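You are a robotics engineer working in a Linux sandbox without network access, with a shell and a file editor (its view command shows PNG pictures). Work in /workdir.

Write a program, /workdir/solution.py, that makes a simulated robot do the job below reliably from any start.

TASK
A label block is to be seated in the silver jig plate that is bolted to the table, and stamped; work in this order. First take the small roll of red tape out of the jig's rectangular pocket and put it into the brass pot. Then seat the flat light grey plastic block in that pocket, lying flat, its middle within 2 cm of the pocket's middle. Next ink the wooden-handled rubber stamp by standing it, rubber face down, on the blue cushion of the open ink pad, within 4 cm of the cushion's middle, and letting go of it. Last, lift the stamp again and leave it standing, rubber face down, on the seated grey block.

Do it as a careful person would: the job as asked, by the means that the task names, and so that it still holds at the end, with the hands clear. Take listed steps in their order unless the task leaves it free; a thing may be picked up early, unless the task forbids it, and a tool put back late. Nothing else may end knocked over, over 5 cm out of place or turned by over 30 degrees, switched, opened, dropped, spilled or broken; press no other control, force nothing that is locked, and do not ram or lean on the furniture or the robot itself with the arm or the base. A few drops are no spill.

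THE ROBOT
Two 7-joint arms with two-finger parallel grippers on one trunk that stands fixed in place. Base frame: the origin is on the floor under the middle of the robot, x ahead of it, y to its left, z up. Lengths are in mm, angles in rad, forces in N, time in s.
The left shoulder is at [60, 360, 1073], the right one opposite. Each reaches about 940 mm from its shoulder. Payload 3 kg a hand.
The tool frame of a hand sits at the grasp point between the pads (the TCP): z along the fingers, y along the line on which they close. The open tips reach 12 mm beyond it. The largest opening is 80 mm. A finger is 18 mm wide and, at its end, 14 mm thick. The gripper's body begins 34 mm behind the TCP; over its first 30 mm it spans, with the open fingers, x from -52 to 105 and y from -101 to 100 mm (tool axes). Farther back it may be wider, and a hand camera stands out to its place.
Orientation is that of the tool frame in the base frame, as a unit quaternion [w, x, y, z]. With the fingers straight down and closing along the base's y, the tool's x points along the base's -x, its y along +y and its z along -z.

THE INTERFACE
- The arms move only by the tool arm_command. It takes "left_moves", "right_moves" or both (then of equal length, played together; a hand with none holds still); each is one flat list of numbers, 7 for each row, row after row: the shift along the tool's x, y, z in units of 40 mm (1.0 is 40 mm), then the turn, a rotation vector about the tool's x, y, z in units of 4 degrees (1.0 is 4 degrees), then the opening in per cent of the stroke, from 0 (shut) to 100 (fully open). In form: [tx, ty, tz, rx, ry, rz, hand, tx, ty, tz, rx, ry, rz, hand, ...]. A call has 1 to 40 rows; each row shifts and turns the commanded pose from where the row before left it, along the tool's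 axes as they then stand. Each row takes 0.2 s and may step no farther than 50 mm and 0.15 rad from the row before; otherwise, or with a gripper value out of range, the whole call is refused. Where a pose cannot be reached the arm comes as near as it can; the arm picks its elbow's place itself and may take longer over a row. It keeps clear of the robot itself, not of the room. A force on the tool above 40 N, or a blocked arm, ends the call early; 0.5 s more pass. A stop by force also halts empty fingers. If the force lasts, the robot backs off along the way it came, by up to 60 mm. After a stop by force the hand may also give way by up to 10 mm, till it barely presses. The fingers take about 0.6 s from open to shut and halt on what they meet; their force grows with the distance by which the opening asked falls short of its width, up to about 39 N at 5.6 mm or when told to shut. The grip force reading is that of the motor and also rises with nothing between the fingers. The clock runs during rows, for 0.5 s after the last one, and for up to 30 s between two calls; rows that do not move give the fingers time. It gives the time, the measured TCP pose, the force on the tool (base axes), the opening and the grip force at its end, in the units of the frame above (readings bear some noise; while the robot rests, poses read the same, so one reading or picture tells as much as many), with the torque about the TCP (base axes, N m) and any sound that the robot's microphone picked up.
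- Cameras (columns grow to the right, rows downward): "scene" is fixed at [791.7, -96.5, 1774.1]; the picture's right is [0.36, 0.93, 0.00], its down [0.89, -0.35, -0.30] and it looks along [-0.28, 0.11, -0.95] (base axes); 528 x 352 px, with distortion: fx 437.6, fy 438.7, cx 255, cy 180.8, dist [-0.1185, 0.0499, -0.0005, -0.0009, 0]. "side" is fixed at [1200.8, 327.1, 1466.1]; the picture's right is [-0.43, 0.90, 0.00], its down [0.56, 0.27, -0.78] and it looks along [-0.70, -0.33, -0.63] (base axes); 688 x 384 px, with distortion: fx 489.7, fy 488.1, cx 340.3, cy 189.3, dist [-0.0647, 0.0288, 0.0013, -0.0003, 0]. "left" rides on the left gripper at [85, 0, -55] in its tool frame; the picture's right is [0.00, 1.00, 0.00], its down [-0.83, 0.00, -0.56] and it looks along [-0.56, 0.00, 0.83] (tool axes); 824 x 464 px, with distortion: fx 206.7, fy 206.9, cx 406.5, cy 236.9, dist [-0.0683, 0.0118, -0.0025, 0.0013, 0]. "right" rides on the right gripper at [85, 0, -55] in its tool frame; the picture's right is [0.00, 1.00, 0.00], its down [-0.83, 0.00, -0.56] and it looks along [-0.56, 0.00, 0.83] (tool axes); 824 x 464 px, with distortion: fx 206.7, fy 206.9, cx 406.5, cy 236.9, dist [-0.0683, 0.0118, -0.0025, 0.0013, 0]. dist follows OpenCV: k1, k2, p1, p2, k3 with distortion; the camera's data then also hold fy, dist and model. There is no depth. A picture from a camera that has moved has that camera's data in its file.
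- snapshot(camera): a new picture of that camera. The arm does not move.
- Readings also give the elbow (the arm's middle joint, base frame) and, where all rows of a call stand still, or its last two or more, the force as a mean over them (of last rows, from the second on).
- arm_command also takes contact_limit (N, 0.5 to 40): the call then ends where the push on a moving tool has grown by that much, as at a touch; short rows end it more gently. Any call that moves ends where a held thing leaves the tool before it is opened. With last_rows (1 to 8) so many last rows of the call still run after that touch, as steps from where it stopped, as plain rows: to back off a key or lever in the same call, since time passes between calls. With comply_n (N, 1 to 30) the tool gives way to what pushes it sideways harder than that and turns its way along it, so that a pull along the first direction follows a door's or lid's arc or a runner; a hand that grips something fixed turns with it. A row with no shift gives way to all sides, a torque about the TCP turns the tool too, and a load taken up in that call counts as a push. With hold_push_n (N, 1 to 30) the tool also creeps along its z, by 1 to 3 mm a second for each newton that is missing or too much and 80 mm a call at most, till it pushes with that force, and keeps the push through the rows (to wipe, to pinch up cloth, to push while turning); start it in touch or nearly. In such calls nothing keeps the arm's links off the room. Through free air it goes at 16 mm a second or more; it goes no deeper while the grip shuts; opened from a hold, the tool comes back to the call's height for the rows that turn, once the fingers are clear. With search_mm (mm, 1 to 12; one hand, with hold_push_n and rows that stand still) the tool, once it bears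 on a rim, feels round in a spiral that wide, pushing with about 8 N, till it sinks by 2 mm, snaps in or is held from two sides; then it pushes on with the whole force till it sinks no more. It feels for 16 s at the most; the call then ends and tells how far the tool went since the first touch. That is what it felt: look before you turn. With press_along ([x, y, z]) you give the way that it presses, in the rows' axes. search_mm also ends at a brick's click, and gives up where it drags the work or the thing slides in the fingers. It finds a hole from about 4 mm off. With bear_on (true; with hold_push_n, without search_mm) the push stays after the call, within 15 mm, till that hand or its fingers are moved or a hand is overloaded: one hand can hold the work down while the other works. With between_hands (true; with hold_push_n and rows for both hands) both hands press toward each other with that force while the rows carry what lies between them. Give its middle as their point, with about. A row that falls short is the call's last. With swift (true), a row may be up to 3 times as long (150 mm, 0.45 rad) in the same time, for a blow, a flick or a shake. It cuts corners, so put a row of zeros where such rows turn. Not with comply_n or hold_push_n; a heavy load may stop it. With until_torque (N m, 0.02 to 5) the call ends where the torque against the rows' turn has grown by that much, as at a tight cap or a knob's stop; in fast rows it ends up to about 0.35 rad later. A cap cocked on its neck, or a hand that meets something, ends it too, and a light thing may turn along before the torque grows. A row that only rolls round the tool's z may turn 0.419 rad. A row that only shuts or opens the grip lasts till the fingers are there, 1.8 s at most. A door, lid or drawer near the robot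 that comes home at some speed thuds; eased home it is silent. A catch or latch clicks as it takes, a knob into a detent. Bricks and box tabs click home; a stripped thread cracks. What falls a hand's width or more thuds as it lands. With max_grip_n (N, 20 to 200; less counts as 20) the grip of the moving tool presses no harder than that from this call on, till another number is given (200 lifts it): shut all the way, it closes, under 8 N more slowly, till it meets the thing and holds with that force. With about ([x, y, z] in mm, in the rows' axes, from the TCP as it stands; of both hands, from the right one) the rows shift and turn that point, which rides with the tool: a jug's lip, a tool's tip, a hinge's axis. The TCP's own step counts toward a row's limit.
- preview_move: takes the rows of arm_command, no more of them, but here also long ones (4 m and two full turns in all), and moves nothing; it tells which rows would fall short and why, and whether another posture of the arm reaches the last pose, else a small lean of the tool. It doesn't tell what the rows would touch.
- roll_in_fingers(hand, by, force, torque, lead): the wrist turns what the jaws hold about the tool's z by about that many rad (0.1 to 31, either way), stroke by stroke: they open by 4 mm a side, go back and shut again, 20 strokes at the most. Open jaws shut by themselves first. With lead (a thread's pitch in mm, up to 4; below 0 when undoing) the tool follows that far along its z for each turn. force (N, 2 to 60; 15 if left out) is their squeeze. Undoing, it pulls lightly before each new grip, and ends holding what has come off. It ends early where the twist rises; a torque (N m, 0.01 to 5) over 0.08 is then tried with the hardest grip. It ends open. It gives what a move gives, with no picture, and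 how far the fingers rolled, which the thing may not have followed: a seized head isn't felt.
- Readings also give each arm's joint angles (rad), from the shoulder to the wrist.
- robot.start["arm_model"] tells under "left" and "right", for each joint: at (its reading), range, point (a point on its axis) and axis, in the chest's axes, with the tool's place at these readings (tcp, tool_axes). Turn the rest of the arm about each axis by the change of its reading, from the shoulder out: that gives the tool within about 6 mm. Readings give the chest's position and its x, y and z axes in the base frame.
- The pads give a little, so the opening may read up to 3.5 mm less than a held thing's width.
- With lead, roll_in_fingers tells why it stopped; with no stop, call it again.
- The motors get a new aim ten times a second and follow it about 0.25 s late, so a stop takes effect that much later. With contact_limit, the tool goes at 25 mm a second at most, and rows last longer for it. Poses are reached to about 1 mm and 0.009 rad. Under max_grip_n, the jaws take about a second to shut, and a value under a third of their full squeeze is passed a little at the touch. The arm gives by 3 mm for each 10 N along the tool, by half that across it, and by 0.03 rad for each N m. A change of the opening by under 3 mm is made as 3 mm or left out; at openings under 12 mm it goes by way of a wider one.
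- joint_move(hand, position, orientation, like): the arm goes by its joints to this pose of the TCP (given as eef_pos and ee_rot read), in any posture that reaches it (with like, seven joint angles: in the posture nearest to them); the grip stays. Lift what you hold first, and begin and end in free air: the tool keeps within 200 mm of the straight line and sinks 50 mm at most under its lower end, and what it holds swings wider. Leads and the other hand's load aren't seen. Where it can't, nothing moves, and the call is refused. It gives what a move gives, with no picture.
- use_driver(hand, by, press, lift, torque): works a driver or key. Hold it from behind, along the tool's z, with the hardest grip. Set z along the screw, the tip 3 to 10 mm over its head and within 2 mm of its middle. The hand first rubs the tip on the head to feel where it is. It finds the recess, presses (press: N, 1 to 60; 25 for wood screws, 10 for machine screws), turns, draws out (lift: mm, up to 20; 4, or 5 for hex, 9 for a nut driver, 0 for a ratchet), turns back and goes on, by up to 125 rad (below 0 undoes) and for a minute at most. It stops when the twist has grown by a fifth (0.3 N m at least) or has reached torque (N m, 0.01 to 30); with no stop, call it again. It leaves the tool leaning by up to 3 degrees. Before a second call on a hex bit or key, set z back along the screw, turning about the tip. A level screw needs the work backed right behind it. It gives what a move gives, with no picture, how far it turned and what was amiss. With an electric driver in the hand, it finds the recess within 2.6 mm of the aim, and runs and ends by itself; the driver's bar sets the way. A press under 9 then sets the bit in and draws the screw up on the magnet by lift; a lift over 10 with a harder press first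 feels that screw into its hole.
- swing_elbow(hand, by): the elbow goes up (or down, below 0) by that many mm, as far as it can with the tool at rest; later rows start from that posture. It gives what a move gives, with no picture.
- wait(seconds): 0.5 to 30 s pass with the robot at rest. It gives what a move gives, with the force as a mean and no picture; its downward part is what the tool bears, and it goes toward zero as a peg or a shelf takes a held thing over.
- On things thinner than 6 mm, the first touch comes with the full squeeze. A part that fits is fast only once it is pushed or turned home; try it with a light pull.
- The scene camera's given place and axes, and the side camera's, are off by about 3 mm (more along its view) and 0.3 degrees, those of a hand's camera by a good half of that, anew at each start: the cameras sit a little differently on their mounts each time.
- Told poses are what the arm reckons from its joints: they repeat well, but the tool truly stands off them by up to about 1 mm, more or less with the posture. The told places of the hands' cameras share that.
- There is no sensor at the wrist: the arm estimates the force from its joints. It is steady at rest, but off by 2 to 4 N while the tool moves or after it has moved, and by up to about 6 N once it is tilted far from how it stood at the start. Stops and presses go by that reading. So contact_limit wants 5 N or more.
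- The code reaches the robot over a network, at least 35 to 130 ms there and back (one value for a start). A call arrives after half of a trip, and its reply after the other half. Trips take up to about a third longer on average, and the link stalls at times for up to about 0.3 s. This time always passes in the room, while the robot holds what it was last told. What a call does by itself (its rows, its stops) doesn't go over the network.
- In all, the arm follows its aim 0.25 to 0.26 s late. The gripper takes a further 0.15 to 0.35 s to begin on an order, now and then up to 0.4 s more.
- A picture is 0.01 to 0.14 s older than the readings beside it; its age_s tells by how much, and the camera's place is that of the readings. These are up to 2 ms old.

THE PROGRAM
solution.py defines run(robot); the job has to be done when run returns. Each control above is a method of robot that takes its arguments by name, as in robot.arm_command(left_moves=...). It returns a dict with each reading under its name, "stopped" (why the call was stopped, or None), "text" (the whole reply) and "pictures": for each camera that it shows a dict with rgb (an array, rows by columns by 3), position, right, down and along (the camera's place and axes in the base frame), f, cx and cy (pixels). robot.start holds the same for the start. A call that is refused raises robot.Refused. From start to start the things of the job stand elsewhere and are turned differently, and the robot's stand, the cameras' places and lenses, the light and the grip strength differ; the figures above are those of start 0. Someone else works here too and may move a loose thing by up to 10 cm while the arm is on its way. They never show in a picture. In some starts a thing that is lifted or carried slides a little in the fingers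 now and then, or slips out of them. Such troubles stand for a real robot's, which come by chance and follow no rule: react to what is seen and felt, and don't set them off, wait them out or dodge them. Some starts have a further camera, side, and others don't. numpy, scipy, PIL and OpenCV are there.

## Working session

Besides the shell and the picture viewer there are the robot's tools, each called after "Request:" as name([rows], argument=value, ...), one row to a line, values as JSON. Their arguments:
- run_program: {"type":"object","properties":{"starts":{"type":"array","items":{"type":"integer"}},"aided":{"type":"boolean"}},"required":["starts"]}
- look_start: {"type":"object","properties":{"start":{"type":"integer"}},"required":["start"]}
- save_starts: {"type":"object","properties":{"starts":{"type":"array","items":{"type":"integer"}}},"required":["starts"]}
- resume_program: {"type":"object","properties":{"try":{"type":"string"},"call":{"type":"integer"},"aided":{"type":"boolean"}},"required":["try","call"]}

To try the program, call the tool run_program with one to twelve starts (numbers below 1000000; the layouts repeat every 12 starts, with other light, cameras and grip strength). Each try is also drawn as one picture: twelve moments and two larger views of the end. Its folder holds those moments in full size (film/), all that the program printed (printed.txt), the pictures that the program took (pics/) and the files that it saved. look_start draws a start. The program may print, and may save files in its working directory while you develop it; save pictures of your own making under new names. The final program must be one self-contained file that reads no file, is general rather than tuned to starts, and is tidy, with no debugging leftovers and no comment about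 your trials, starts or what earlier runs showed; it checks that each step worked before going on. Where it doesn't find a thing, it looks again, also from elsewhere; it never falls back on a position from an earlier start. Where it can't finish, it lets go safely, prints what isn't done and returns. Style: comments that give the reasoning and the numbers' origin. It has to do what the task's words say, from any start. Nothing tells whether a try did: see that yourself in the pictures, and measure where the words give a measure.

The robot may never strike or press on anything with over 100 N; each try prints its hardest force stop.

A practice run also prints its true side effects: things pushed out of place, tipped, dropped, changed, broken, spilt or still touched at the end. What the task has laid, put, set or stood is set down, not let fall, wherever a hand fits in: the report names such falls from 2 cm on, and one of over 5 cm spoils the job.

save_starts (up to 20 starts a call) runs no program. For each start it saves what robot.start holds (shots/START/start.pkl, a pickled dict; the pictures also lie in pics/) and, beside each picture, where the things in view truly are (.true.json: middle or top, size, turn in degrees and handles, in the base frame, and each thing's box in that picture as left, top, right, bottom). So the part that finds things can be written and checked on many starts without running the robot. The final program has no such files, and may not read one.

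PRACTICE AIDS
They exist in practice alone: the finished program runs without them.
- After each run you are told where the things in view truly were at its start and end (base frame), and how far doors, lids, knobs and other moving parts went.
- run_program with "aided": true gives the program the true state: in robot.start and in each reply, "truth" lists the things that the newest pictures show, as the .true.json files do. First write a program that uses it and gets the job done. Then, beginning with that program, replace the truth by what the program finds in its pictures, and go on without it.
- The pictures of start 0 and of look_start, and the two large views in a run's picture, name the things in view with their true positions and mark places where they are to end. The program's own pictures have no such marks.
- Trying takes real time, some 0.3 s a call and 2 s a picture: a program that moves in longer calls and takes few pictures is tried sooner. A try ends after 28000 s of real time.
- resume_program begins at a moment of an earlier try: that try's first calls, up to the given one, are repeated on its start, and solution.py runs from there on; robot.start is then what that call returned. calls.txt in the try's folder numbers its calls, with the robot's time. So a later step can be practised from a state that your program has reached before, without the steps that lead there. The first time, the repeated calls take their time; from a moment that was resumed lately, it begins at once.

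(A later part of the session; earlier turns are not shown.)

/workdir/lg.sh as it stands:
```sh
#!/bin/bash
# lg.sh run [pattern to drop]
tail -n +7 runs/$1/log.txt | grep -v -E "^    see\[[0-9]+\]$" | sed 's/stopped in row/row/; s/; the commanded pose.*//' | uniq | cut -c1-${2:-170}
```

Request:
run_program(starts=[0,1,2,3,4,5,6,7,8,9,10,11], aided=true)

```text
start 0: the program ran to its end; ended at 230 s after 138 calls; force stops 0; side effects: none; picture: runs/021_start0/film.png
truly, at the start (base frame, mm): insulating tape middle [656.0, -194.0, 799.0], turned 28.0 degrees; brass oil pot middle [682.0, 135.0, 820.0], turned 138.0 degrees; plastic test coupon middle [630.0, -14.0, 786.0], turned -90.0 degrees; pocket of the coupon jig top [660.0, -200.0, 790.0], turned -90.0 degrees; rubber stamp middle [802.0, 83.0, 819.0], turned -7.0 degrees; ink pad top [635.0, 288.0, 794.0], turned 38.0 degrees; green start button middle [590.0, -585.0, 873.0], slid to -0.0 (shut 0.0, open 5.0); ink pad middle [612.0, 317.0, 788.0], turned 38.0 degrees; speed dial middle [720.0, -620.0, 874.0], turned to 90.0 degrees (shut 0.0, open 270.0); red stop button middle [590.0, -650.0, 873.0], slid to -0.0 (shut 0.0, open 5.0); spindle plug middle [680.0, -484.0, 700.0], turned 180.0 degrees
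truly, at the end (base frame, mm): insulating tape middle [685.0, 135.0, 815.0], turned 30.0 degrees; brass oil pot middle [684.0, 135.0, 820.0], turned 140.0 degrees; plastic test coupon middle [662.0, -199.0, 796.0], turned -90.0 degrees; pocket of the coupon jig top [660.0, -200.0, 790.0], turned -90.0 degrees; rubber stamp middle [660.0, -200.0, 841.0], turned 85.0 degrees; ink pad top [635.0, 288.0, 794.0], turned 38.0 degrees; red stop button middle [590.0, -650.0, 873.0], slid to -0.0 (shut 0.0, open 5.0); green start button middle [590.0, -585.0, 873.0], slid to -0.0 (shut 0.0, open 5.0); vacuum valve lever middle [595.0, -778.0, 889.0], turned to 0.0 degrees (shut 0.0, open 90.0)
truly, parts that move: green start button slides from 0 (shut) to 5 (open) mm: -0 at the start, -0 to -0 on the way, -0 at the end; speed dial turns from 0 (shut) to 270 (open) degrees: 90 at the start, 90 to 90 on the way, 90 at the end; red stop button slides from 0 (shut) to 5 (open) mm: -0 at the start, -0 to -0 on the way, -0 at the end; vacuum valve lever turns from 0 (shut) to 90 (open) degrees: 0 at the start, 0 to 0 on the way, 0 at the end
All done.
END t 229.8 calls 138 cpu 33

start 1: the program ran to its end; ended at 230 s after 137 calls; force stops 0; side effects: none; picture: runs/021_start1/film.png
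truly, at the start (base frame, mm): insulating tape middle [664.0, -252.0, 799.0], turned -23.0 degrees; brass oil pot middle [814.0, 12.0, 820.0], turned -179.0 degrees; plastic test coupon middle [586.0, 109.0, 786.0], turned -90.0 degrees; pocket of the coupon jig top [660.0, -250.0, 790.0], turned -90.0 degrees; rubber stamp middle [737.0, 157.0, 819.0], turned -64.0 degrees; ink pad top [620.0, 313.0, 794.0], turned -172.0 degrees; ink pad middle [625.0, 277.0, 788.0], turned -172.0 degrees
truly, at the end (base frame, mm): insulating tape middle [813.0, 10.0, 814.0], turned 27.0 degrees; brass oil pot middle [811.0, 10.0, 820.0], turned -180.0 degrees; plastic test coupon middle [662.0, -251.0, 796.0], turned -90.0 degrees; pocket of the coupon jig top [660.0, -250.0, 790.0], turned -90.0 degrees; rubber stamp middle [661.0, -252.0, 841.0], turned -91.0 degrees; ink pad top [620.0, 313.0, 794.0], turned -172.0 degrees; green start button middle [590.0, -635.0, 873.0], slid to -0.0 (shut 0.0, open 5.0); red stop button middle [590.0, -700.0, 873.0], slid to -0.0 (shut 0.0, open 5.0); vacuum valve lever middle [595.0, -828.0, 889.0], turned to 0.0 degrees (shut 0.0, open 90.0)
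truly, parts that move: green start button slides from 0 (shut) to 5 (open) mm: -0 at the start, -0 to -0 on the way, -0 at the end; red stop button slides from 0 (shut) to 5 (open) mm: -0 at the start, -0 to -0 on the way, -0 at the end; vacuum valve lever turns from 0 (shut) to 90 (open) degrees: 0 at the start, 0 to 0 on the way, 0 at the end; speed dial turns from 0 (shut) to 270 (open) degrees: 90 at the start, 90 to 90 on the way, 90 at the end; spindle shaft turns from 0 (shut) to 360 (open) degrees: 0 at the start, 0 to 0 on the way, 0 at the end
All done.
END t 229.7 calls 137 cpu 36

start 2: the program ran to its end; ended at 229 s after 141 calls; force stops 0; side effects: none; picture: runs/021_start2/film.png
truly, at the start (base frame, mm): insulating tape middle [667.0, -285.0, 799.0], turned 95.0 degrees; brass oil pot middle [808.0, -105.0, 820.0], turned -163.0 degrees; plastic test coupon middle [619.0, 90.0, 786.0], turned -90.0 degrees; pocket of the coupon jig top [660.0, -300.0, 790.0], turned -90.0 degrees; rubber stamp middle [754.0, 98.0, 819.0], turned -100.0 degrees; ink pad top [686.0, 263.0, 794.0], turned 67.0 degrees; ink pad middle [653.0, 277.0, 788.0], turned 67.0 degrees; spindle tool middle [899.0, 273.0, 849.0], turned 43.0 degrees; spindle shaft middle [878.0, 500.0, 854.0], turned to 0.0 degrees (shut 0.0, open 360.0); drill bit collet middle [878.0, 543.0, 854.0], turned 88.0 degrees
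truly, at the end (base frame, mm): insulating tape middle [806.0, -105.0, 815.0], turned -150.0 degrees; brass oil pot middle [808.0, -105.0, 820.0], turned -163.0 degrees; plastic test coupon middle [662.0, -298.0, 796.0], turned -90.0 degrees; pocket of the coupon jig top [660.0, -300.0, 790.0], turned -90.0 degrees; rubber stamp middle [660.0, -299.0, 841.0], turned -92.0 degrees; ink pad top [686.0, 263.0, 794.0], turned 67.0 degrees; green start button middle [590.0, -685.0, 873.0], slid to -0.0 (shut 0.0, open 5.0); red stop button middle [590.0, -750.0, 873.0], slid to -0.0 (shut 0.0, open 5.0); vacuum valve lever middle [595.0, -878.0, 889.0], turned to 0.0 degrees (shut 0.0, open 90.0)
truly, parts that move: spindle shaft turns from 0 (shut) to 360 (open) degrees: 0 at the start, 0 to 0 on the way, 0 at the end; green start button slides from 0 (shut) to 5 (open) mm: -0 at the start, -0 to -0 on the way, -0 at the end; red stop button slides from 0 (shut) to 5 (open) mm: -0 at the start, -0 to -0 on the way, -0 at the end; vacuum valve lever turns from 0 (shut) to 90 (open) degrees: 0 at the start, 0 to 0 on the way, 0 at the end; speed dial turns from 0 (shut) to 270 (open) degrees: 90 at the start, 90 to 90 on the way, 90 at the end
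All done.
END t 228.6 calls 141 cpu 34

start 3: the program ran to its end; ended at 266 s after 155 calls; force stops 0; side effects: none; picture: runs/021_start3/film.png
truly, at the start (base frame, mm): insulating tape middle [609.0, -232.0, 799.0], turned -128.0 degrees; brass oil pot middle [665.0, 80.0, 820.0], turned -81.0 degrees; plastic test coupon middle [575.0, -56.0, 786.0], turned -90.0 degrees; pocket of the coupon jig top [610.0, -250.0, 790.0], turned -90.0 degrees; rubber stamp middle [773.0, 39.0, 819.0], turned -109.0 degrees; ink pad top [517.0, 211.0, 794.0], turned -87.0 degrees; spindle tool middle [849.0, 323.0, 849.0], turned 43.0 degrees; ink pad middle [553.0, 213.0, 788.0], turned -87.0 degrees
truly, at the end (base frame, mm): insulating tape middle [664.0, 78.0, 814.0], turned -150.0 degrees; brass oil pot middle [665.0, 80.0, 820.0], turned -81.0 degrees; plastic test coupon middle [612.0, -251.0, 796.0], turned -90.0 degrees; pocket of the coupon jig top [610.0, -250.0, 790.0], turned -90.0 degrees; rubber stamp middle [613.0, -251.0, 841.0], turned -91.0 degrees; ink pad top [517.0, 211.0, 794.0], turned -87.0 degrees; green start button middle [540.0, -635.0, 873.0], slid to -0.0 (shut 0.0, open 5.0); red stop button middle [540.0, -700.0, 873.0], slid to -0.0 (shut 0.0, open 5.0); vacuum valve lever middle [545.0, -828.0, 889.0], turned to 0.0 degrees (shut 0.0, open 90.0); speed dial middle [670.0, -670.0, 874.0], turned to 90.0 degrees (shut 0.0, open 270.0)
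truly, parts that move: green start button slides from 0 (shut) to 5 (open) mm: -0 at the start, -0 to -0 on the way, -0 at the end; red stop button slides from 0 (shut) to 5 (open) mm: -0 at the start, -0 to -0 on the way, -0 at the end; vacuum valve lever turns from 0 (shut) to 90 (open) degrees: 0 at the start, 0 to 0 on the way, 0 at the end; speed dial turns from 0 (shut) to 270 (open) degrees: 90 at the start, 90 to 90 on the way, 90 at the end
All done.
END t 265.7 calls 155 cpu 39

start 4: the program ran to its end; ended at 996 s after 494 calls; force stops 0; side effects: none; picture: runs/021_start4/film.png
truly, at the start (base frame, mm): insulating tape middle [702.0, -226.0, 799.0], turned 136.0 degrees; brass oil pot middle [745.0, 197.0, 820.0], turned 11.0 degrees; plastic test coupon middle [668.0, 33.0, 786.0], turned -90.0 degrees; pocket of the coupon jig top [710.0, -200.0, 790.0], turned -90.0 degrees; rubber stamp middle [887.0, -9.0, 819.0], turned 52.0 degrees; ink pad top [712.0, 307.0, 794.0], turned 9.0 degrees; ink pad middle [706.0, 343.0, 788.0], turned 9.0 degrees
truly, at the end (base frame, mm): insulating tape middle [746.0, 197.0, 815.0], turned 60.0 degrees; brass oil pot middle [745.0, 197.0, 820.0], turned 11.0 degrees; plastic test coupon middle [712.0, -200.0, 796.0], turned -90.0 degrees; pocket of the coupon jig top [710.0, -200.0, 790.0], turned -90.0 degrees; rubber stamp middle [707.0, -199.0, 841.0], turned 84.0 degrees; ink pad top [712.0, 307.0, 794.0], turned 9.0 degrees; red stop button middle [640.0, -650.0, 873.0], slid to -0.0 (shut 0.0, open 5.0); green start button middle [640.0, -585.0, 873.0], slid to -0.0 (shut 0.0, open 5.0); vacuum valve lever middle [645.0, -778.0, 889.0], turned to 0.0 degrees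 (shut 0.0, open 90.0)
truly, parts that move: red stop button slides from 0 (shut) to 5 (open) mm: -0 at the start, -0 to -0 on the way, -0 at the end; green start button slides from 0 (shut) to 5 (open) mm: -0 at the start, -0 to -0 on the way, -0 at the end; vacuum valve lever turns from 0 (shut) to 90 (open) degrees: 0 at the start, 0 to 0 on the way, 0 at the end; speed dial turns from 0 (shut) to 270 (open) degrees: 90 at the start, 90 to 90 on the way, 90 at the end
Trying again, since the block is not where it was.
Trying again, since the block is not where it was.
Trying again, since the block is not where it was.
Trying again, since the block is not where it was.
Trying again, since the block is not where it was.
Trying again, since the block is not where it was.
Trying again, since the block cannot be found.
Trying again, since the block is not where it was.
Trying again, since the block cannot be found.
Trying again, since the block is not where it was.
Trying again, since the block cannot be found.
Trying again, since the block is not where it was.
Trying again, since the block is not where it was.
Trying again, since the block is not where it was.
Trying again, since the block is not where it was.
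Trying again, since the block is not where it was.
Trying again, since the block is not where it was.
Trying again, since the block is not where it was.
Trying again, since the block is not where it was.
Trying again, since the block is not where it was.
Trying again, since the block is not where it was.
Trying again, since the block is not where it was.
Trying again, since the block is not where it was.
Not done: seating the block in the jig; standing the stamp on the block.
END t 996.2 calls 494 cpu 210

start 5: the program ran to its end; ended at 256 s after 155 calls; force stops 0; side effects: none; picture: runs/021_start5/film.png
truly, at the start (base frame, mm): insulating tape middle [256.0, -609.0, 799.0], turned 52.0 degrees; brass oil pot middle [531.0, -472.0, 820.0], turned -46.0 degrees; plastic test coupon middle [353.0, -408.0, 786.0], turned -135.0 degrees; pocket of the coupon jig top [255.0, -608.0, 790.0], turned -135.0 degrees; rubber stamp middle [612.0, -522.0, 819.0], turned -61.0 degrees; ink pad top [560.0, -189.0, 794.0], turned -159.0 degrees; green start button middle [-67.0, -831.0, 873.0], slid to -0.0 (shut 0.0, open 5.0); speed dial middle [0.0, -948.0, 874.0], turned to 90.0 degrees (shut 0.0, open 270.0); red stop button middle [-113.0, -877.0, 873.0], slid to -0.0 (shut 0.0, open 5.0); vacuum pump switch middle [-99.0, -1047.0, 877.0], turned to 0.0 degrees (shut 0.0, open 90.0); vacuum valve lever middle [-200.0, -971.0, 889.0], turned to 0.0 degrees (shut 0.0, open 90.0); spindle plug middle [68.0, -823.0, 700.0], turned 135.0 degrees
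truly, at the end (base frame, mm): insulating tape middle [534.0, -473.0, 814.0], turned 180.0 degrees; brass oil pot middle [531.0, -472.0, 820.0], turned -47.0 degrees; plastic test coupon middle [255.0, -606.0, 796.0], turned 45.0 degrees; pocket of the coupon jig top [255.0, -608.0, 790.0], turned -135.0 degrees; rubber stamp middle [255.0, -610.0, 841.0], turned 43.0 degrees; ink pad top [560.0, -189.0, 794.0], turned -159.0 degrees; green start button middle [-67.0, -831.0, 873.0], slid to -0.0 (shut 0.0, open 5.0); speed dial middle [0.0, -948.0, 874.0], turned to 90.0 degrees (shut 0.0, open 270.0); red stop button middle [-113.0, -877.0, 873.0], slid to -0.0 (shut 0.0, open 5.0); vacuum pump switch middle [-99.0, -1047.0, 877.0], turned to 0.0 degrees (shut 0.0, open 90.0); vacuum valve lever middle [-200.0, -971.0, 889.0], turned to 0.0 degrees (shut 0.0, open 90.0)
truly, parts that move: green start button slides from 0 (shut) to 5 (open) mm: -0 at the start, -0 to -0 on the way, -0 at the end; speed dial turns from 0 (shut) to 270 (open) degrees: 90 at the start, 90 to 90 on the way, 90 at the end; red stop button slides from 0 (shut) to 5 (open) mm: -0 at the start, -0 to -0 on the way, -0 at the end; vacuum pump switch turns from 0 (shut) to 90 (open) degrees: 0 at the start, 0 to 0 on the way, 0 at the end; vacuum valve lever turns from 0 (shut) to 90 (open) degrees: 0 at the start, 0 to 0 on the way, 0 at the end; spindle shaft turns from 0 (shut) to 360 (open) degrees: 0 at the start, 0 to 0 on the way, 0 at the end
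All done.
END t 255.9 calls 155 cpu 35

start 6: the program ran to its end; ended at 222 s after 136 calls; force stops 0; side effects: none; picture: runs/021_start6/film.png
truly, at the start (base frame, mm): insulating tape middle [611.0, -208.0, 799.0], turned 176.0 degrees; brass oil pot middle [626.0, 147.0, 820.0], turned -98.0 degrees; plastic test coupon middle [567.0, -52.0, 786.0], turned -90.0 degrees; pocket of the coupon jig top [610.0, -200.0, 790.0], turned -90.0 degrees; rubber stamp middle [829.0, 102.0, 819.0], turned 112.0 degrees; ink pad top [671.0, 446.0, 794.0], turned 30.0 degrees
truly, at the end (base frame, mm): insulating tape middle [625.0, 149.0, 815.0], turned 150.0 degrees; brass oil pot middle [626.0, 147.0, 820.0], turned -98.0 degrees; plastic test coupon middle [612.0, -201.0, 796.0], turned -90.0 degrees; pocket of the coupon jig top [610.0, -200.0, 790.0], turned -90.0 degrees; rubber stamp middle [611.0, -200.0, 841.0], turned 81.0 degrees; ink pad top [672.0, 446.0, 794.0], turned 30.0 degrees; red stop button middle [540.0, -650.0, 873.0], slid to -0.0 (shut 0.0, open 5.0); green start button middle [540.0, -585.0, 873.0], slid to -0.0 (shut 0.0, open 5.0); vacuum valve lever middle [545.0, -778.0, 889.0], turned to 0.0 degrees (shut 0.0, open 90.0); speed dial middle [670.0, -620.0, 874.0], turned to 90.0 degrees (shut 0.0, open 270.0); vacuum pump switch middle [670.0, -760.0, 877.0], turned to 0.0 degrees (shut 0.0, open 90.0)
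truly, parts that move: red stop button slides from 0 (shut) to 5 (open) mm: -0 at the start, -0 to -0 on the way, -0 at the end; green start button slides from 0 (shut) to 5 (open) mm: -0 at the start, -0 to -0 on the way, -0 at the end; vacuum valve lever turns from 0 (shut) to 90 (open) degrees: 0 at the start, 0 to 0 on the way, 0 at the end; speed dial turns from 0 (shut) to 270 (open) degrees: 90 at the start, 90 to 90 on the way, 90 at the end; vacuum pump switch turns from 0 (shut) to 90 (open) degrees: 0 at the start, 0 to 0 on the way, 0 at the end; spindle shaft turns from 0 (shut) to 360 (open) degrees: 0 at the start, 0 to 0 on the way, 0 at the end
All done.
END t 221.9 calls 136 cpu 32

start 7: the program ran to its end; ended at 267 s after 163 calls; force stops 0; side effects: none; picture: runs/021_start7/film.png
truly, at the start (base frame, mm): insulating tape middle [708.0, -319.0, 799.0], turned 152.0 degrees; brass oil pot middle [778.0, 60.0, 820.0], turned 51.0 degrees; plastic test coupon middle [639.0, -114.0, 786.0], turned -90.0 degrees; pocket of the coupon jig top [710.0, -300.0, 790.0], turned -90.0 degrees; rubber stamp middle [737.0, -61.0, 819.0], turned -109.0 degrees; ink pad top [709.0, 192.0, 794.0], turned -20.0 degrees; ink pad middle [721.0, 226.0, 788.0], turned -20.0 degrees; spindle tool middle [949.0, 273.0, 849.0], turned 43.0 degrees
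truly, at the end (base frame, mm): insulating tape middle [764.0, 48.0, 815.0], turned -135.0 degrees; brass oil pot middle [766.0, 50.0, 820.0], turned 58.0 degrees; plastic test coupon middle [712.0, -301.0, 796.0], turned -90.0 degrees; pocket of the coupon jig top [710.0, -300.0, 790.0], turned -90.0 degrees; rubber stamp middle [709.0, -298.0, 841.0], turned 86.0 degrees; ink pad top [709.0, 192.0, 794.0], turned -20.0 degrees; green start button middle [640.0, -685.0, 873.0], slid to -0.0 (shut 0.0, open 5.0); red stop button middle [640.0, -750.0, 873.0], slid to -0.0 (shut 0.0, open 5.0)
truly, parts that move: green start button slides from 0 (shut) to 5 (open) mm: -0 at the start, -0 to -0 on the way, -0 at the end; red stop button slides from 0 (shut) to 5 (open) mm: -0 at the start, -0 to -0 on the way, -0 at the end; speed dial turns from 0 (shut) to 270 (open) degrees: 90 at the start, 90 to 90 on the way, 90 at the end; spindle shaft turns from 0 (shut) to 360 (open) degrees: 0 at the start, 0 to 0 on the way, 0 at the end
All done.
END t 267.2 calls 163 cpu 40

start 8: the program ran to its end; ended at 136 s after 82 calls; force stops 0; side effects: none; picture: runs/021_start8/film.png
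truly, at the start (base frame, mm): insulating tape middle [648.0, -246.0, 799.0], turned 135.0 degrees; brass oil pot middle [670.0, 100.0, 820.0], turned -90.0 degrees; plastic test coupon middle [597.0, -47.0, 786.0], turned -90.0 degrees; pocket of the coupon jig top [660.0, -250.0, 790.0], turned -90.0 degrees; rubber stamp middle [854.0, 10.0, 819.0], turned 4.0 degrees; ink pad top [696.0, 220.0, 794.0], turned 30.0 degrees; ink pad middle [678.0, 251.0, 788.0], turned 30.0 degrees
truly, at the end (base frame, mm): insulating tape middle [676.0, 26.0, 789.0], turned 107.0 degrees; brass oil pot middle [669.0, 102.0, 820.0], turned -91.0 degrees; plastic test coupon middle [597.0, -47.0, 786.0], turned -90.0 degrees; pocket of the coupon jig top [660.0, -250.0, 790.0], turned -90.0 degrees; rubber stamp middle [854.0, 10.0, 819.0], turned 4.0 degrees; ink pad top [696.0, 220.0, 794.0], turned 30.0 degrees; green start button middle [590.0, -635.0, 873.0], slid to -0.0 (shut 0.0, open 5.0); red stop button middle [590.0, -700.0, 873.0], slid to -0.0 (shut 0.0, open 5.0); vacuum valve lever middle [595.0, -828.0, 889.0], turned to 0.0 degrees (shut 0.0, open 90.0)
truly, parts that move: green start button slides from 0 (shut) to 5 (open) mm: -0 at the start, -0 to -0 on the way, -0 at the end; red stop button slides from 0 (shut) to 5 (open) mm: -0 at the start, -0 to -0 on the way, -0 at the end; vacuum valve lever turns from 0 (shut) to 90 (open) degrees: 0 at the start, 0 to 0 on the way, 0 at the end; speed dial turns from 0 (shut) to 270 (open) degrees: 90 at the start, 90 to 90 on the way, 90 at the end
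Trying again, since the tape slipped out of the fingers.
Trying again, since no hand can take the tape on.
Trying again, since no hand can take the tape on.
Trying again, since no hand can take the tape on.
Trying again, since no hand can take the tape on.
Trying again, since no hand can take the tape on.
Trying again, since no hand can take the tape on.
Trying again, since no hand can take the tape on.
Trying again, since no hand can take the tape on.
Trying again, since no hand can take the tape on.
Trying again, since no hand can take the tape on.
Trying again, since no hand can take the tape on.
Trying again, since no hand can take the tape on.
Trying again, since no hand can take the tape on.
Trying again, since no hand can take the tape on.
Trying again, since no hand can take the tape on.
Trying again, since no hand can take the tape on.
Trying again, since no hand can take the tape on.
Trying again, since no hand can take the tape on.
Trying again, since no hand can take the tape on.
Trying again, since no hand can take the tape on.
Trying again, since no hand can take the tape on.
Trying again, since no hand can take the tape on.
Trying again, since no hand can take the tape on.
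Trying again, since no hand can take the tape on.
Trying again, since no hand can take the tape on.
Trying again, since no hand can take the tape on.
Trying again, since no hand can take the tape on.
Trying again, since no hand can take the tape on.
Not done: putting the tape into the pot; seating the block in the jig; inking the stamp; standing the stamp on the block.
END t 92.2 calls 82 cpu 58

start 9: the program ran to its end; ended at 253 s after 138 calls; force stops 0; side effects: none; picture: runs/021_start9/film.png
truly, at the start (base frame, mm): insulating tape middle [670.0, -281.0, 799.0], turned -108.0 degrees; brass oil pot middle [715.0, 131.0, 820.0], turned -9.0 degrees; plastic test coupon middle [597.0, 117.0, 786.0], turned -90.0 degrees; pocket of the coupon jig top [660.0, -250.0, 790.0], turned -90.0 degrees; rubber stamp middle [742.0, -82.0, 819.0], turned 131.0 degrees; ink pad top [662.0, 274.0, 794.0], turned -57.0 degrees; ink pad middle [692.0, 294.0, 788.0], turned -57.0 degrees; spindle tool middle [899.0, 323.0, 849.0], turned 43.0 degrees
truly, at the end (base frame, mm): insulating tape middle [714.0, 130.0, 814.0], turned 30.0 degrees; brass oil pot middle [715.0, 131.0, 820.0], turned -9.0 degrees; plastic test coupon middle [662.0, -251.0, 796.0], turned -90.0 degrees; pocket of the coupon jig top [660.0, -250.0, 790.0], turned -90.0 degrees; rubber stamp middle [659.0, -251.0, 841.0], turned 88.0 degrees; ink pad top [662.0, 274.0, 794.0], turned -57.0 degrees; green start button middle [590.0, -635.0, 873.0], slid to -0.0 (shut 0.0, open 5.0); red stop button middle [590.0, -700.0, 873.0], slid to -0.0 (shut 0.0, open 5.0); vacuum valve lever middle [595.0, -828.0, 889.0], turned to 0.0 degrees (shut 0.0, open 90.0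)
truly, parts that move: green start button slides from 0 (shut) to 5 (open) mm: -0 at the start, -0 to -0 on the way, -0 at the end; red stop button slides from 0 (shut) to 5 (open) mm: -0 at the start, -0 to -0 on the way, -0 at the end; vacuum valve lever turns from 0 (shut) to 90 (open) degrees: 0 at the start, 0 to 0 on the way, 0 at the end; speed dial turns from 0 (shut) to 270 (open) degrees: 90 at the start, 90 to 90 on the way, 90 at the end; spindle shaft turns from 0 (shut) to 360 (open) degrees: 0 at the start, 0 to 0 on the way, 0 at the end
All done.
END t 252.5 calls 138 cpu 33

start 10: the program ran to its end; ended at 280 s after 163 calls; force stops 0; side effects: none; picture: runs/021_start10/film.png
truly, at the start (base frame, mm): insulating tape middle [660.0, -231.0, 799.0], turned -90.0 degrees; brass oil pot middle [634.0, 80.0, 820.0], turned -131.0 degrees; plastic test coupon middle [612.0, -76.0, 786.0], turned -90.0 degrees; pocket of the coupon jig top [660.0, -250.0, 790.0], turned -90.0 degrees; rubber stamp middle [871.0, 18.0, 819.0], turned -155.0 degrees; ink pad top [661.0, 350.0, 794.0], turned -159.0 degrees; ink pad middle [674.0, 316.0, 788.0], turned -159.0 degrees; spindle tool middle [899.0, 323.0, 849.0], turned 43.0 degrees; green start button middle [590.0, -635.0, 873.0], slid to -0.0 (shut 0.0, open 5.0)
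truly, at the end (base frame, mm): insulating tape middle [635.0, 78.0, 815.0], turned -90.0 degrees; brass oil pot middle [634.0, 80.0, 820.0], turned -130.0 degrees; plastic test coupon middle [662.0, -249.0, 796.0], turned -90.0 degrees; pocket of the coupon jig top [660.0, -250.0, 790.0], turned -90.0 degrees; rubber stamp middle [660.0, -251.0, 841.0], turned -90.0 degrees; ink pad top [661.0, 350.0, 794.0], turned -159.0 degrees; green start button middle [590.0, -635.0, 873.0], slid to -0.0 (shut 0.0, open 5.0); red stop button middle [590.0, -700.0, 873.0], slid to -0.0 (shut 0.0, open 5.0); vacuum valve lever middle [595.0, -828.0, 889.0], turned to 0.0 degrees (shut 0.0, open 90.0)
truly, parts that move: green start button slides from 0 (shut) to 5 (open) mm: -0 at the start, -0 to -0 on the way, -0 at the end; red stop button slides from 0 (shut) to 5 (open) mm: -0 at the start, -0 to -0 on the way, -0 at the end; vacuum valve lever turns from 0 (shut) to 90 (open) degrees: 0 at the start, 0 to 0 on the way, 0 at the end; speed dial turns from 0 (shut) to 270 (open) degrees: 90 at the start, 90 to 90 on the way, 90 at the end; spindle shaft turns from 0 (shut) to 360 (open) degrees: 0 at the start, 0 to 0 on the way, 0 at the end
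Trying again, since the tape slipped out of the fingers.
All done.
END t 279.6 calls 163 cpu 40

start 11: the program ran to its end; ended at 235 s after 142 calls; force stops 0; side effects: none; picture: runs/021_start11/film.png
truly, at the start (base frame, mm): insulating tape middle [717.0, -239.0, 799.0], turned -150.0 degrees; brass oil pot middle [729.0, 170.0, 820.0], turned -166.0 degrees; plastic test coupon middle [647.0, -63.0, 786.0], turned -90.0 degrees; pocket of the coupon jig top [710.0, -250.0, 790.0], turned -90.0 degrees; rubber stamp middle [873.0, -9.0, 819.0], turned -127.0 degrees; ink pad top [648.0, 276.0, 794.0], turned 0.0 degrees; ink pad middle [648.0, 312.0, 788.0], turned 0.0 degrees
truly, at the end (base frame, mm): insulating tape middle [732.0, 166.0, 814.0], turned 75.0 degrees; brass oil pot middle [731.0, 169.0, 820.0], turned -166.0 degrees; plastic test coupon middle [712.0, -250.0, 796.0], turned -90.0 degrees; pocket of the coupon jig top [710.0, -250.0, 790.0], turned -90.0 degrees; rubber stamp middle [712.0, -249.0, 841.0], turned -93.0 degrees; ink pad top [648.0, 276.0, 794.0], turned 0.0 degrees; green start button middle [640.0, -635.0, 873.0], slid to -0.0 (shut 0.0, open 5.0); red stop button middle [640.0, -700.0, 873.0], slid to -0.0 (shut 0.0, open 5.0); vacuum valve lever middle [645.0, -828.0, 889.0], turned to 0.0 degrees (shut 0.0, open 90.0)
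truly, parts that move: green start button slides from 0 (shut) to 5 (open) mm: -0 at the start, -0 to -0 on the way, -0 at the end; red stop button slides from 0 (shut) to 5 (open) mm: -0 at the start, -0 to -0 on the way, -0 at the end; vacuum valve lever turns from 0 (shut) to 90 (open) degrees: 0 at the start, 0 to 0 on the way, 0 at the end; speed dial turns from 0 (shut) to 270 (open) degrees: 90 at the start, 90 to 90 on the way, 90 at the end; spindle shaft turns from 0 (shut) to 360 (open) degrees: 0 at the start, 0 to 0 on the way, 0 at the end
All done.
END t 234.9 calls 142 cpu 37
```

```bash
cd /workdir; ./lg.sh 021_start4 130 | grep -n "" | sed -n '36,72p'; echo; ./lg.sh 021_start8 150 | head -32 | tail -24; echo;  ./lg.sh 021_start7 120 | sed -n '6,28p'
```

```text
36:    see[76] | block e[-1.2 -0.4] -0.1d ±6
37:  > press [76] t=136 [612.6  32.7 780. ] 89.9
38:      true block [664. -27. 786.] yaw -90 tilt 0  [79]
39:    see[79] | block e[-1.   0.5] -0.1d ±6
40:    see[82] | block e[-0.6  0.1] -0.1d ±6
41:    touch [86] short by [0.3 0.1 5. ]
42:    rub dz 0.0 by [-51.1  59.5  -0. ]
43:      true block [615.  29. 786.] yaw -90 tilt 0  [91]
44:    see[91] | block e[-1.7  0.2] 0.0d ±6
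45:  > scoop [91] t=158 right -1
46:  > lay [102] t=185 right [ 699.  -199.8  845.9   89.9    0.    45. ]
47:    touch [105] short by [-0.2  0.2  5.5]
48:  > settle_block [112] t=199
49:      true block [ 712. -200.  796.] yaw -90 tilt 0  [115]
50:    on jig [ 0. -4.] 0.0 err [-0.2  0.2]
51:  > press [115] t=202 [ 707.8 -199.8  790. ] 89.9
52:    touch [122] short by [-0.4  0.3  5.3]
53:  > transfer [123] t=213 stamp pad
54:    see[126] | stamp e[0.5 0.6] -2.3d ±5
55:    see[131] | stamp e[-1.2  0.4] -3.1d ±5
56:  > pick [132] t=238 left [885.8  -8.6 840.  -15.   45.    0. ]
57:  > set_down [136] t=246 left
58:      true stamp [714. 313. 858.] yaw 10 tilt 1  [139]
59:    hold stamp  err [-0.5  0.9  0.8] tilt 0 true 1
60:    see[139] | pad e[-2.7  2.2] -0.1d ±5
61:    touch [141] short by [ 0.2 -0.9  6.4]
62:      true stamp [710. 308. 833.] yaw 11 tilt 0  [144]
63:    see[144] | stamp e[-1.2 -1.9] -0.4d ±5
64:  > transfer [144] t=256 stamp block
65:      hop left off 0
66:    see[149] | stamp e[-1.5 -1.6] 6.9d ±6
67:  > pick [150] t=270 left [ 708.5  306.4  854.  -105.    30.     0. ]
68:  > set_down [154] t=277 left
69:      true stamp [ 706. -199.  866.] yaw 83 tilt 0  [157]
70:    hold stamp  err [ 1.5 -0.9 -0.6] tilt 0 true 0
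71:    touch [159] short by [ 0.8 -0.3  5.5]
72:      true stamp [ 707. -199.  841.] yaw 84 tilt 0  [162]

      true tape [700. -24. 836.] yaw -156 tilt 89  [26]
    hold tape moved [1.1 0.  1.6] 0.3d err [-0.8  1.2  0.4] tilt 90 true 89
    touch [28] short by [-0.1 -0.7  6.6]
      true tape [701. -26. 811.] yaw -150 tilt 90  [31]
    see[31] | tape e[1.3 2.1] ±5 LYING
  > transfer [31] t=46 tape pot
    see[34] | tape e[-0.1 -0.4] ±5 LYING
  > pick [35] t=53 right [695.  -29.7 836.1  29.9  15.    0. ]
  > set_down [39] t=60 right
      STOP 41 row 6 (right hand): the held thing left the tool
Trying again, since the tape slipped out of the fingers.
  > survey [43] t=65
      true tape [676.  26. 789.] yaw 107 tilt 0  [46]
      true pot [669. 102. 820.] yaw -91 tilt 0  [46]
    see[46] | pad e[-0.8  2.2] 1.2d ±12 | pot e[-0.3  1.8] ±12 | tape e[0.7 3.3] ±12
  > transfer [46] t=72 tape pot
      hop right off 1
    see[51] | tape e[ 0.4 -1.2] ±5
Trying again, since no hand can take the tape on.
  > survey [53] t=85
    see[56] | pot e[-0.4  1.6] ±12
  > transfer [56] t=92 tape pot
Trying again, since no hand can take the tape on.
  > survey [56] t=92

    see[19] | tape e[-0.5 -0.5] ±5
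      hop right off 1
    see[24] | tape e[-0.1 -0.6] ±5
  > pick [25] t=36 right [ 705.  -320.4  811.5   15.    30.     0. ]
  > set_down [29] t=43 right
      true tape [675.  25. 836.] yaw -120 tilt 90  [32]
    hold tape  err [ 0.1 -0.   0.2] tilt 90 true 90
    touch [34] short by [ 1.1 -0.1  5.7]
      true tape [677.  28. 811.] yaw -120 tilt 90  [37]
    see[37] | tape e[ 2.6 -0.1] ±5 LYING
  > transfer [37] t=56 tape pot
    see[42] | tape e[-1.3  1.7] ±6 LYING
  > pick [43] t=72 left [ 675.7   29.7  837.  -119.8    0.     0. ]
  > set_down [47] t=79 left
      true tape [774.  65. 907.] yaw -120 tilt 90  [50]
    hold tape moved [16.7  0.  -7.5] -0.0d err [ 8.6 15.5  7.2] tilt 90 true 90
    see[50] | pot e[-2.   0.9] ±7
      true tape [764.  48. 900.] yaw -133 tilt 89  [53]
    hold tape  err [12.6 13.1  7.1] tilt 90 true 89
    see[53] | pot e[-1.7  1.3] ±6
    touch [55] short by [-0.4 -0.5 12.9]
      true tape [764.  48. 815.] yaw -135 tilt 90  [58]
      true pot [766.  50. 820.] yaw 58 tilt 0  [58]
```

```bash
cd /workdir; ls; wc -l src/*; cat src/a_head.py src/b_vision.py
```

```text
build.py
cls.py
data.py
dev
ed.py
geo.py
grid.py
lg.sh
mont.py
off.py
pics
runs
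shots
solution.py
src
start0
summ.py
t_dbg.py
t_plan.py
t_scene.py
  114 src/a_head.py
  210 src/b_vision.py
  321 src/c_bench.py
  351 src/d_arm.py
  237 src/e_plan.py
  500 src/f_job.py
   88 src/z_debug.py
 1821 total
"""Tape into the pot, block into the jig, ink the stamp, stand it on the block.

Lengths are in mm and angles in degrees, in the robot's base frame.  The sizes
of the things were measured on pictures of them and by touching them; where
they stand is found anew in the pictures, and again before each grip.
"""
import contextlib
import functools
import itertools
import math

import cv2
import numpy as np
from scipy.ndimage import binary_fill_holes
from scipy.optimize import minimize
from scipy.spatial.transform import Rotation

UP = np.array([0.0, 0.0, 1.0])
TABLE = 780.0                    # the bench top above the floor
TALLEST = 145.0                  # the spindle, the tallest thing on it, is 138 high
JIG = (170.0, 125.0, 15.0)       # length, width, height of the rim
POCKET = (124.0, 84.0, 10.0)     # length, width, height of the floor
BLOCK = (120.0, 80.0, 12.0)
CUSHION = (96.0, 58.0, 14.0)
PAD = (110.0, 144.0, 16.0)       # the open case: the lid lies beside the cushion
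TAPE_RADIUS, TAPE_WIDTH = 31.0, 19.0
POT_RADIUS, POT_HEIGHT, POT_FLOOR = 42.0, 80.0, 4.0
KNOB = 62.0                      # the middle of the stamp's knob above its rubber


def turn(axis, angle):
    c, s = math.cos(math.radians(angle)), math.sin(math.radians(angle))
    return np.array({'x': ((1, 0, 0), (0, c, -s), (0, s, c)),
                     'y': ((c, 0, s), (0, 1, 0), (-s, 0, c)),
                     'z': ((c, -s, 0), (s, c, 0), (0, 0, 1))}[axis])


def heading(angle):
    return np.array([np.cos(np.radians(angle)), np.sin(np.radians(angle)), 0.0])


def bearing(vector):
    return math.degrees(math.atan2(vector[1], vector[0]))


def wrap(angle, period=360.0):
    return (angle + period / 2) % period - period / 2


def apart(a, b):
    """Distance on the level."""
    return float(np.hypot(a[0] - b[0], a[1] - b[1]))


def box(length, width, low, high, y=0.0):
    return np.array([(i * length / 2, y + j * width / 2, z)
                     for i in (-1, 1) for j in (-1, 1) for z in (low, high)])


def lathe(*rings):
    """A convex body of revolution, from (radius, height) pairs."""
    return np.array([radius * heading(angle) + z * UP
                     for radius, z in rings for angle in range(0, 360, 15)])


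# Each shape is a list of convex parts.  The origin is in the middle of the
# underside, except for the tape, which has it in its centre.
SHAPES = {
    'tape': [lathe((TAPE_RADIUS, -TAPE_WIDTH / 2), (TAPE_RADIUS, TAPE_WIDTH / 2))],
    'pot': [lathe((33.5, 0), (POT_RADIUS, POT_HEIGHT))],
    'stamp': [box(62, 32, 0, 17), lathe((6.5, 16), (6.5, 34)),
              lathe((6.5, 34), (13.5, 53), (15.5, 60), (12, 71), (2, 76))],
    'pad': [box(PAD[0], PAD[1], 0, PAD[2], y=36.5)],
    'block': [box(BLOCK[0], BLOCK[1], 0, BLOCK[2])],
    'jig': [box(JIG[0], JIG[1], 0, JIG[2])],
}
# What the cameras pick out of the flat things is their upper face alone.
FACES = {**SHAPES,
         'stamp': [box(60, 29, 12, 16), *SHAPES['stamp'][1:]],
         'pad': [box(CUSHION[0], CUSHION[1], CUSHION[2], CUSHION[2])],
         'block': [box(BLOCK[0], BLOCK[1], BLOCK[2], BLOCK[2])],
         'jig': [box(JIG[0], JIG[1], JIG[2], JIG[2])]}
# These may show the thing's colour or not: one side of the stamp bears a grey label.
FRINGES = {'stamp': [box(61, 31, 4, 16)]}


class Thing:
    """A thing at a pose.  `doubt` is how far off that pose may be."""

    def __init__(self, name, at, axes, doubt=0.0):
        self.name, self.at, self.axes, self.doubt = name, np.array(at, float), axes, doubt

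    @property
    def yaw(self):
        return bearing(self.axes[:, 0])

    @property
    def upright(self):
        return abs(self.axes[2, 2]) > 0.9

    def parts(self, shapes=SHAPES):
        return [part @ self.axes.T + self.at for part in shapes.get(self.name, ())]

    def local(self, point):
        return (np.asarray(point) - self.at) @ self.axes

    def covers(self, point, size, margin=0.0):
        x, y, _ = self.local([point[0], point[1], self.at[2]])
        return abs(x) < size[0] / 2 + margin and abs(y) < size[1] / 2 + margin


class Setback(Exception):
    """A step did not go as planned; the job goes on from a fresh look."""


# ---------------------------------------------------------------- pictures

def disc(radius):
    size = 2 * max(int(round(radius)), 1) + 1
    return cv2.getStructuringElement(cv2.MORPH_ELLIPSE, (size, size))


def opened(mask, radius):
    return cv2.morphologyEx(mask.astype(np.uint8), cv2.MORPH_OPEN, disc(radius)) > 0


def closed(mask, radius):
    return cv2.morphologyEx(mask.astype(np.uint8), cv2.MORPH_CLOSE, disc(radius)) > 0


def grown(mask, radius):
    return cv2.dilate(mask.astype(np.uint8), disc(radius)) > 0


def paint(shape, outlines):
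    """A mask of the convex hulls of sets of pixel positions."""
    mask = np.zeros(shape, np.uint8)
    for points in outlines:
        hull = cv2.convexHull(np.round(np.clip(points, -4000, 4000) * 16).astype(np.int32))
        cv2.fillConvexPoly(mask, hull, 1, cv2.LINE_8, 4)
    return mask


class View:
    """A picture without its lens distortion, sorted into colours."""

    BORDER = 30  # straightening pushes the picture's corners outward

    def __init__(self, picture, own_parts=()):
        self.at = np.array(picture['position'], float)
        self.axes = np.array([picture[key] for key in ('right', 'down', 'along')], float)
        lens = np.array([[picture['f'], 0, picture['cx']],
                         [0, picture.get('fy', picture['f']), picture['cy']], [0, 0, 1]])
        self.lens = lens + [[0, 0, self.BORDER], [0, 0, self.BORDER], [0, 0, 0]]
        raw = np.asarray(picture['rgb'], np.float32)
        self.shape = tuple(side + 2 * self.BORDER for side in raw.shape[:2])
        maps = cv2.initUndistortRectifyMap(lens, np.array(picture.get('dist', [0.0] * 5)), None,
                                           self.lens, self.shape[::-1], cv2.CV_32FC1)
        rgb = cv2.remap(raw, *maps, cv2.INTER_LINEAR, borderMode=cv2.BORDER_REPLICATE)
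        self.seen = cv2.remap(np.ones(raw.shape[:2], np.uint8), *maps, cv2.INTER_NEAREST) > 0
        self.sort_colours(cv2.GaussianBlur(rgb, (0, 0), 0.6))
        if len(own_parts):
            self.seen &= ~grown(self.outline(own_parts), 3)

    def sort_colours(self, rgb):
        """Colours are logs of red and blue over green, which shading leaves alone."""
        log = np.log(rgb + 4)
        red, blue = log[..., 0] - log[..., 1], log[..., 2] - log[..., 1]
        self.light = rgb[..., 1]
        clipped = rgb.max(axis=2) > 249
        # The floor and the robot are grey, so the commonest bright colour is the cast.
        bright = self.seen & (self.light > 70) & ~clipped
        cast = np.array([0.04, -0.06])
        for radius in (0.12, 0.08, 0.05, 0.04):
            near = bright & (np.hypot(red - cast[0], blue - cast[1]) < radius)
            if near.any():
                cast = np.array([np.median(red[near]), np.median(blue[near])])
        red, yellow = red - cast[0], cast[1] - blue
        self.table = (red > 0.07) & (red < 0.42) & (yellow < 0.8 * red)
        self.grey = (np.hypot(red, yellow) < 0.09) | (rgb.min(axis=2) > 215)
        # Blur spreads the tape's strong red over a dark ground: its outline is where that has halved.
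        excess = rgb[..., 0] - rgb[..., 1]
        self.colour = {
            'tape': (red > 0.42) & (yellow < 0.5 * red) & (excess > 0.5 * cv2.dilate(excess, disc(3))),
            'pot': (yellow > 0.35) & (red > 0.1 * yellow) & (red < 0.42 * yellow),
            'stamp': (yellow > 0.18) & (red > 0.42 * yellow) & (red < 1.1 * yellow),
            'pad': (yellow < -0.2) & (red < -0.08),
        }

    def depth(self, points):
        return (points - self.at) @ self.axes[2]

    def project(self, points):
        local = (points - self.at) @ self.axes.T @ self.lens.T
        return local[..., :2] / np.maximum(local[..., 2:], 1.0)

    def at_height(self, pixel, z):
        """Where the ray through a pixel meets a level, or None."""
        ray = np.linalg.solve(self.lens, [pixel[0], pixel[1], 1.0]) @ self.axes
        run = (z - self.at[2]) / ray[2]
        return self.at + run * ray if run > 0 else None

    def sample(self, image, points):
        """The image's values where a grid of points appears, 0 outside."""
        pixels = self.project(points).astype(np.float32)
        pixels[self.depth(points) < 5] = -9
        return cv2.remap(image.astype(np.float32), pixels, None, cv2.INTER_LINEAR)

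    def outline(self, parts):
        return paint(self.shape, [self.project(part) for part in parts]) > 0

    def grain(self, point):
        """The width of one pixel on a level face at that point."""
        offset = point - self.at
        distance = np.linalg.norm(offset)
        slant = distance / max(abs(offset[2]), 1.0)
        return distance * np.sqrt(slant) / self.lens[0, 0]


def fit(view, weight, posed, units, size=160):
    """Move a shape till its outline holds the most weight.

    `posed` turns a vector of changes into a Thing, and `units` are the first
    steps.  The picture is enlarged to `size` pixels across the shape, so that
    the outline settles on fractions of a pixel.
    """
    pixels = view.project(np.vstack(posed(np.zeros(len(units))).parts(FACES)))
    low, high = pixels.min(axis=0), pixels.max(axis=0)
    span = max(high - low) + 4
    scale, corner = size / span, low - 0.4 * span
    width, height = np.ceil((high - low + 0.8 * span) * scale).astype(int)
    crop = cv2.warpAffine(weight, np.column_stack([np.eye(2), -corner]) * scale, (width, height))

    def loss(steps):
        thing = posed(steps * units)
        face, fringe = [paint(crop.shape, [(view.project(part) - corner) * scale for part in parts])
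                        for parts in (thing.parts(FACES), thing.parts(FRINGES))]
        return -float(np.dot(crop.ravel(), (face | fringe & (crop > 0)).ravel())) / scale ** 2

    steps = np.zeros(len(units))
    for stride in (1.0, 0.3):
        simplex = steps + np.vstack([np.zeros(len(units)), stride * np.eye(len(units))])
        best = minimize(loss, steps, method='Nelder-Mead', options={
            'initial_simplex': simplex, 'xatol': 0.02, 'fatol': np.inf, 'maxfev': 200})
        steps = best.x
    return posed(steps * units), -best.fun


def sliding(thing):
    """The poses of a thing that is shifted and turned on what it stands on."""
    def posed(change):
        axes = turn('z', change[2]) @ thing.axes if len(change) > 2 else thing.axes
        return Thing(thing.name, thing.at + [change[0], change[1], 0.0], axes)
    return posed


class Patch:
    """A patch of one thing's colour, to be explained by a pose of that thing."""

    def __init__(self, view, name, mask):
        self.view, self.name = view, name
        self.middle = (columns.mean(), rows.mean())
        if len(FACES[name]) == 1:  # convex: the bore, or what stands in or on it, counts too
            mask = paint(view.shape, [np.column_stack([columns, rows])]) > 0
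        self.mask = binary_fill_holes(mask) & view.seen
        # Other coloured things may stand in front, so they count neither way.
        others = np.any([opened(other, 2) for key, other in view.colour.items()], axis=0)
        self.open = view.seen & (self.mask | ~others)
        self.weight = cv2.GaussianBlur((self.mask - 0.5).astype(np.float32) * self.open, (0, 0), 1.5)

    def overlap(self, thing):
        outline = (self.view.outline(thing.parts(FACES)) & self.open
                   | self.view.outline(thing.parts(FRINGES)) & self.mask)
        return (outline & self.mask).sum() / max((outline | self.mask).sum(), 1)

    def in_sight(self, thing):
        """The share of the thing's outline that nothing hides."""
        outline = self.view.outline(thing.parts(FACES))
        return (outline & self.open).sum() / max(outline.sum(), 1)

    def explain(self, guesses, units):
        """Fit the two likeliest guesses; gives the better and its overlap with the patch."""
        def gain(thing):
            return self.weight[self.view.outline(thing.parts(FACES))].sum()
        fits = [fit(self.view, self.weight, sliding(guess), np.array(units))
                for guess in sorted(guesses, key=gain, reverse=True)[:2]]
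        thing = max(fits, key=lambda found: found[1])[0]
        return thing, self.overlap(thing)


def patches(view, name, *also):
    """The masks of the larger patches of a thing's colour, the largest first."""
    mask = np.any([view.colour[key] for key in (name, *also)], axis=0) & view.seen
    if name == 'stamp':  # the tape's core and the pot's fringe have the colour of wood
        mask &= ~closed(opened(view.colour['tape'], 1), 8) & ~grown(opened(view.colour['pot'], 2), 2)
    mask = opened(mask, 1)
    count, labels, stats, _ = cv2.connectedComponentsWithStats(grown(mask, 2).astype(np.uint8))
    for label in 1 + np.argsort(-stats[1:, cv2.CC_STAT_AREA])[:12]:
        patch = mask & (labels == label)
        if patch.sum() >= 30:
            yield patch


def fit_plate(view, guess):
    """Settle the jig's or the block's upper face on its bright outline.

    The weight is brightness less its local mean, so only outlines count and
    a bright neighbour or the floor behind doesn't draw the face away.
    """
    for blur in (6.0, 2.0):  # mm: first to catch the outline, then to be exact
        inside = view.outline(guess.parts(FACES)) & view.seen
        around = grown(inside, 20) & view.table & view.seen
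        if inside.sum() < 50 or around.sum() < 50:
            return None
        dark, pale = np.median(view.light[around]), np.percentile(view.light[inside], 35)
        level = np.clip((view.light - dark) / max(pale - dark, 20.0), 0, 1)
        seen = view.seen.astype(np.float32)
        sigma = max(blur * view.lens[0, 0] / view.depth(guess.at), 1.0)
        fine, broad = [cv2.GaussianBlur(level * seen, (0, 0), s) / (cv2.GaussianBlur(seen, (0, 0), s) + 1e-3)
                       for s in (0.5 * sigma, 1.5 * sigma)]
        guess, _ = fit(view, (fine - broad) * seen, sliding(guess), np.array([blur, blur, blur / 2]), 360)
    return guess
```

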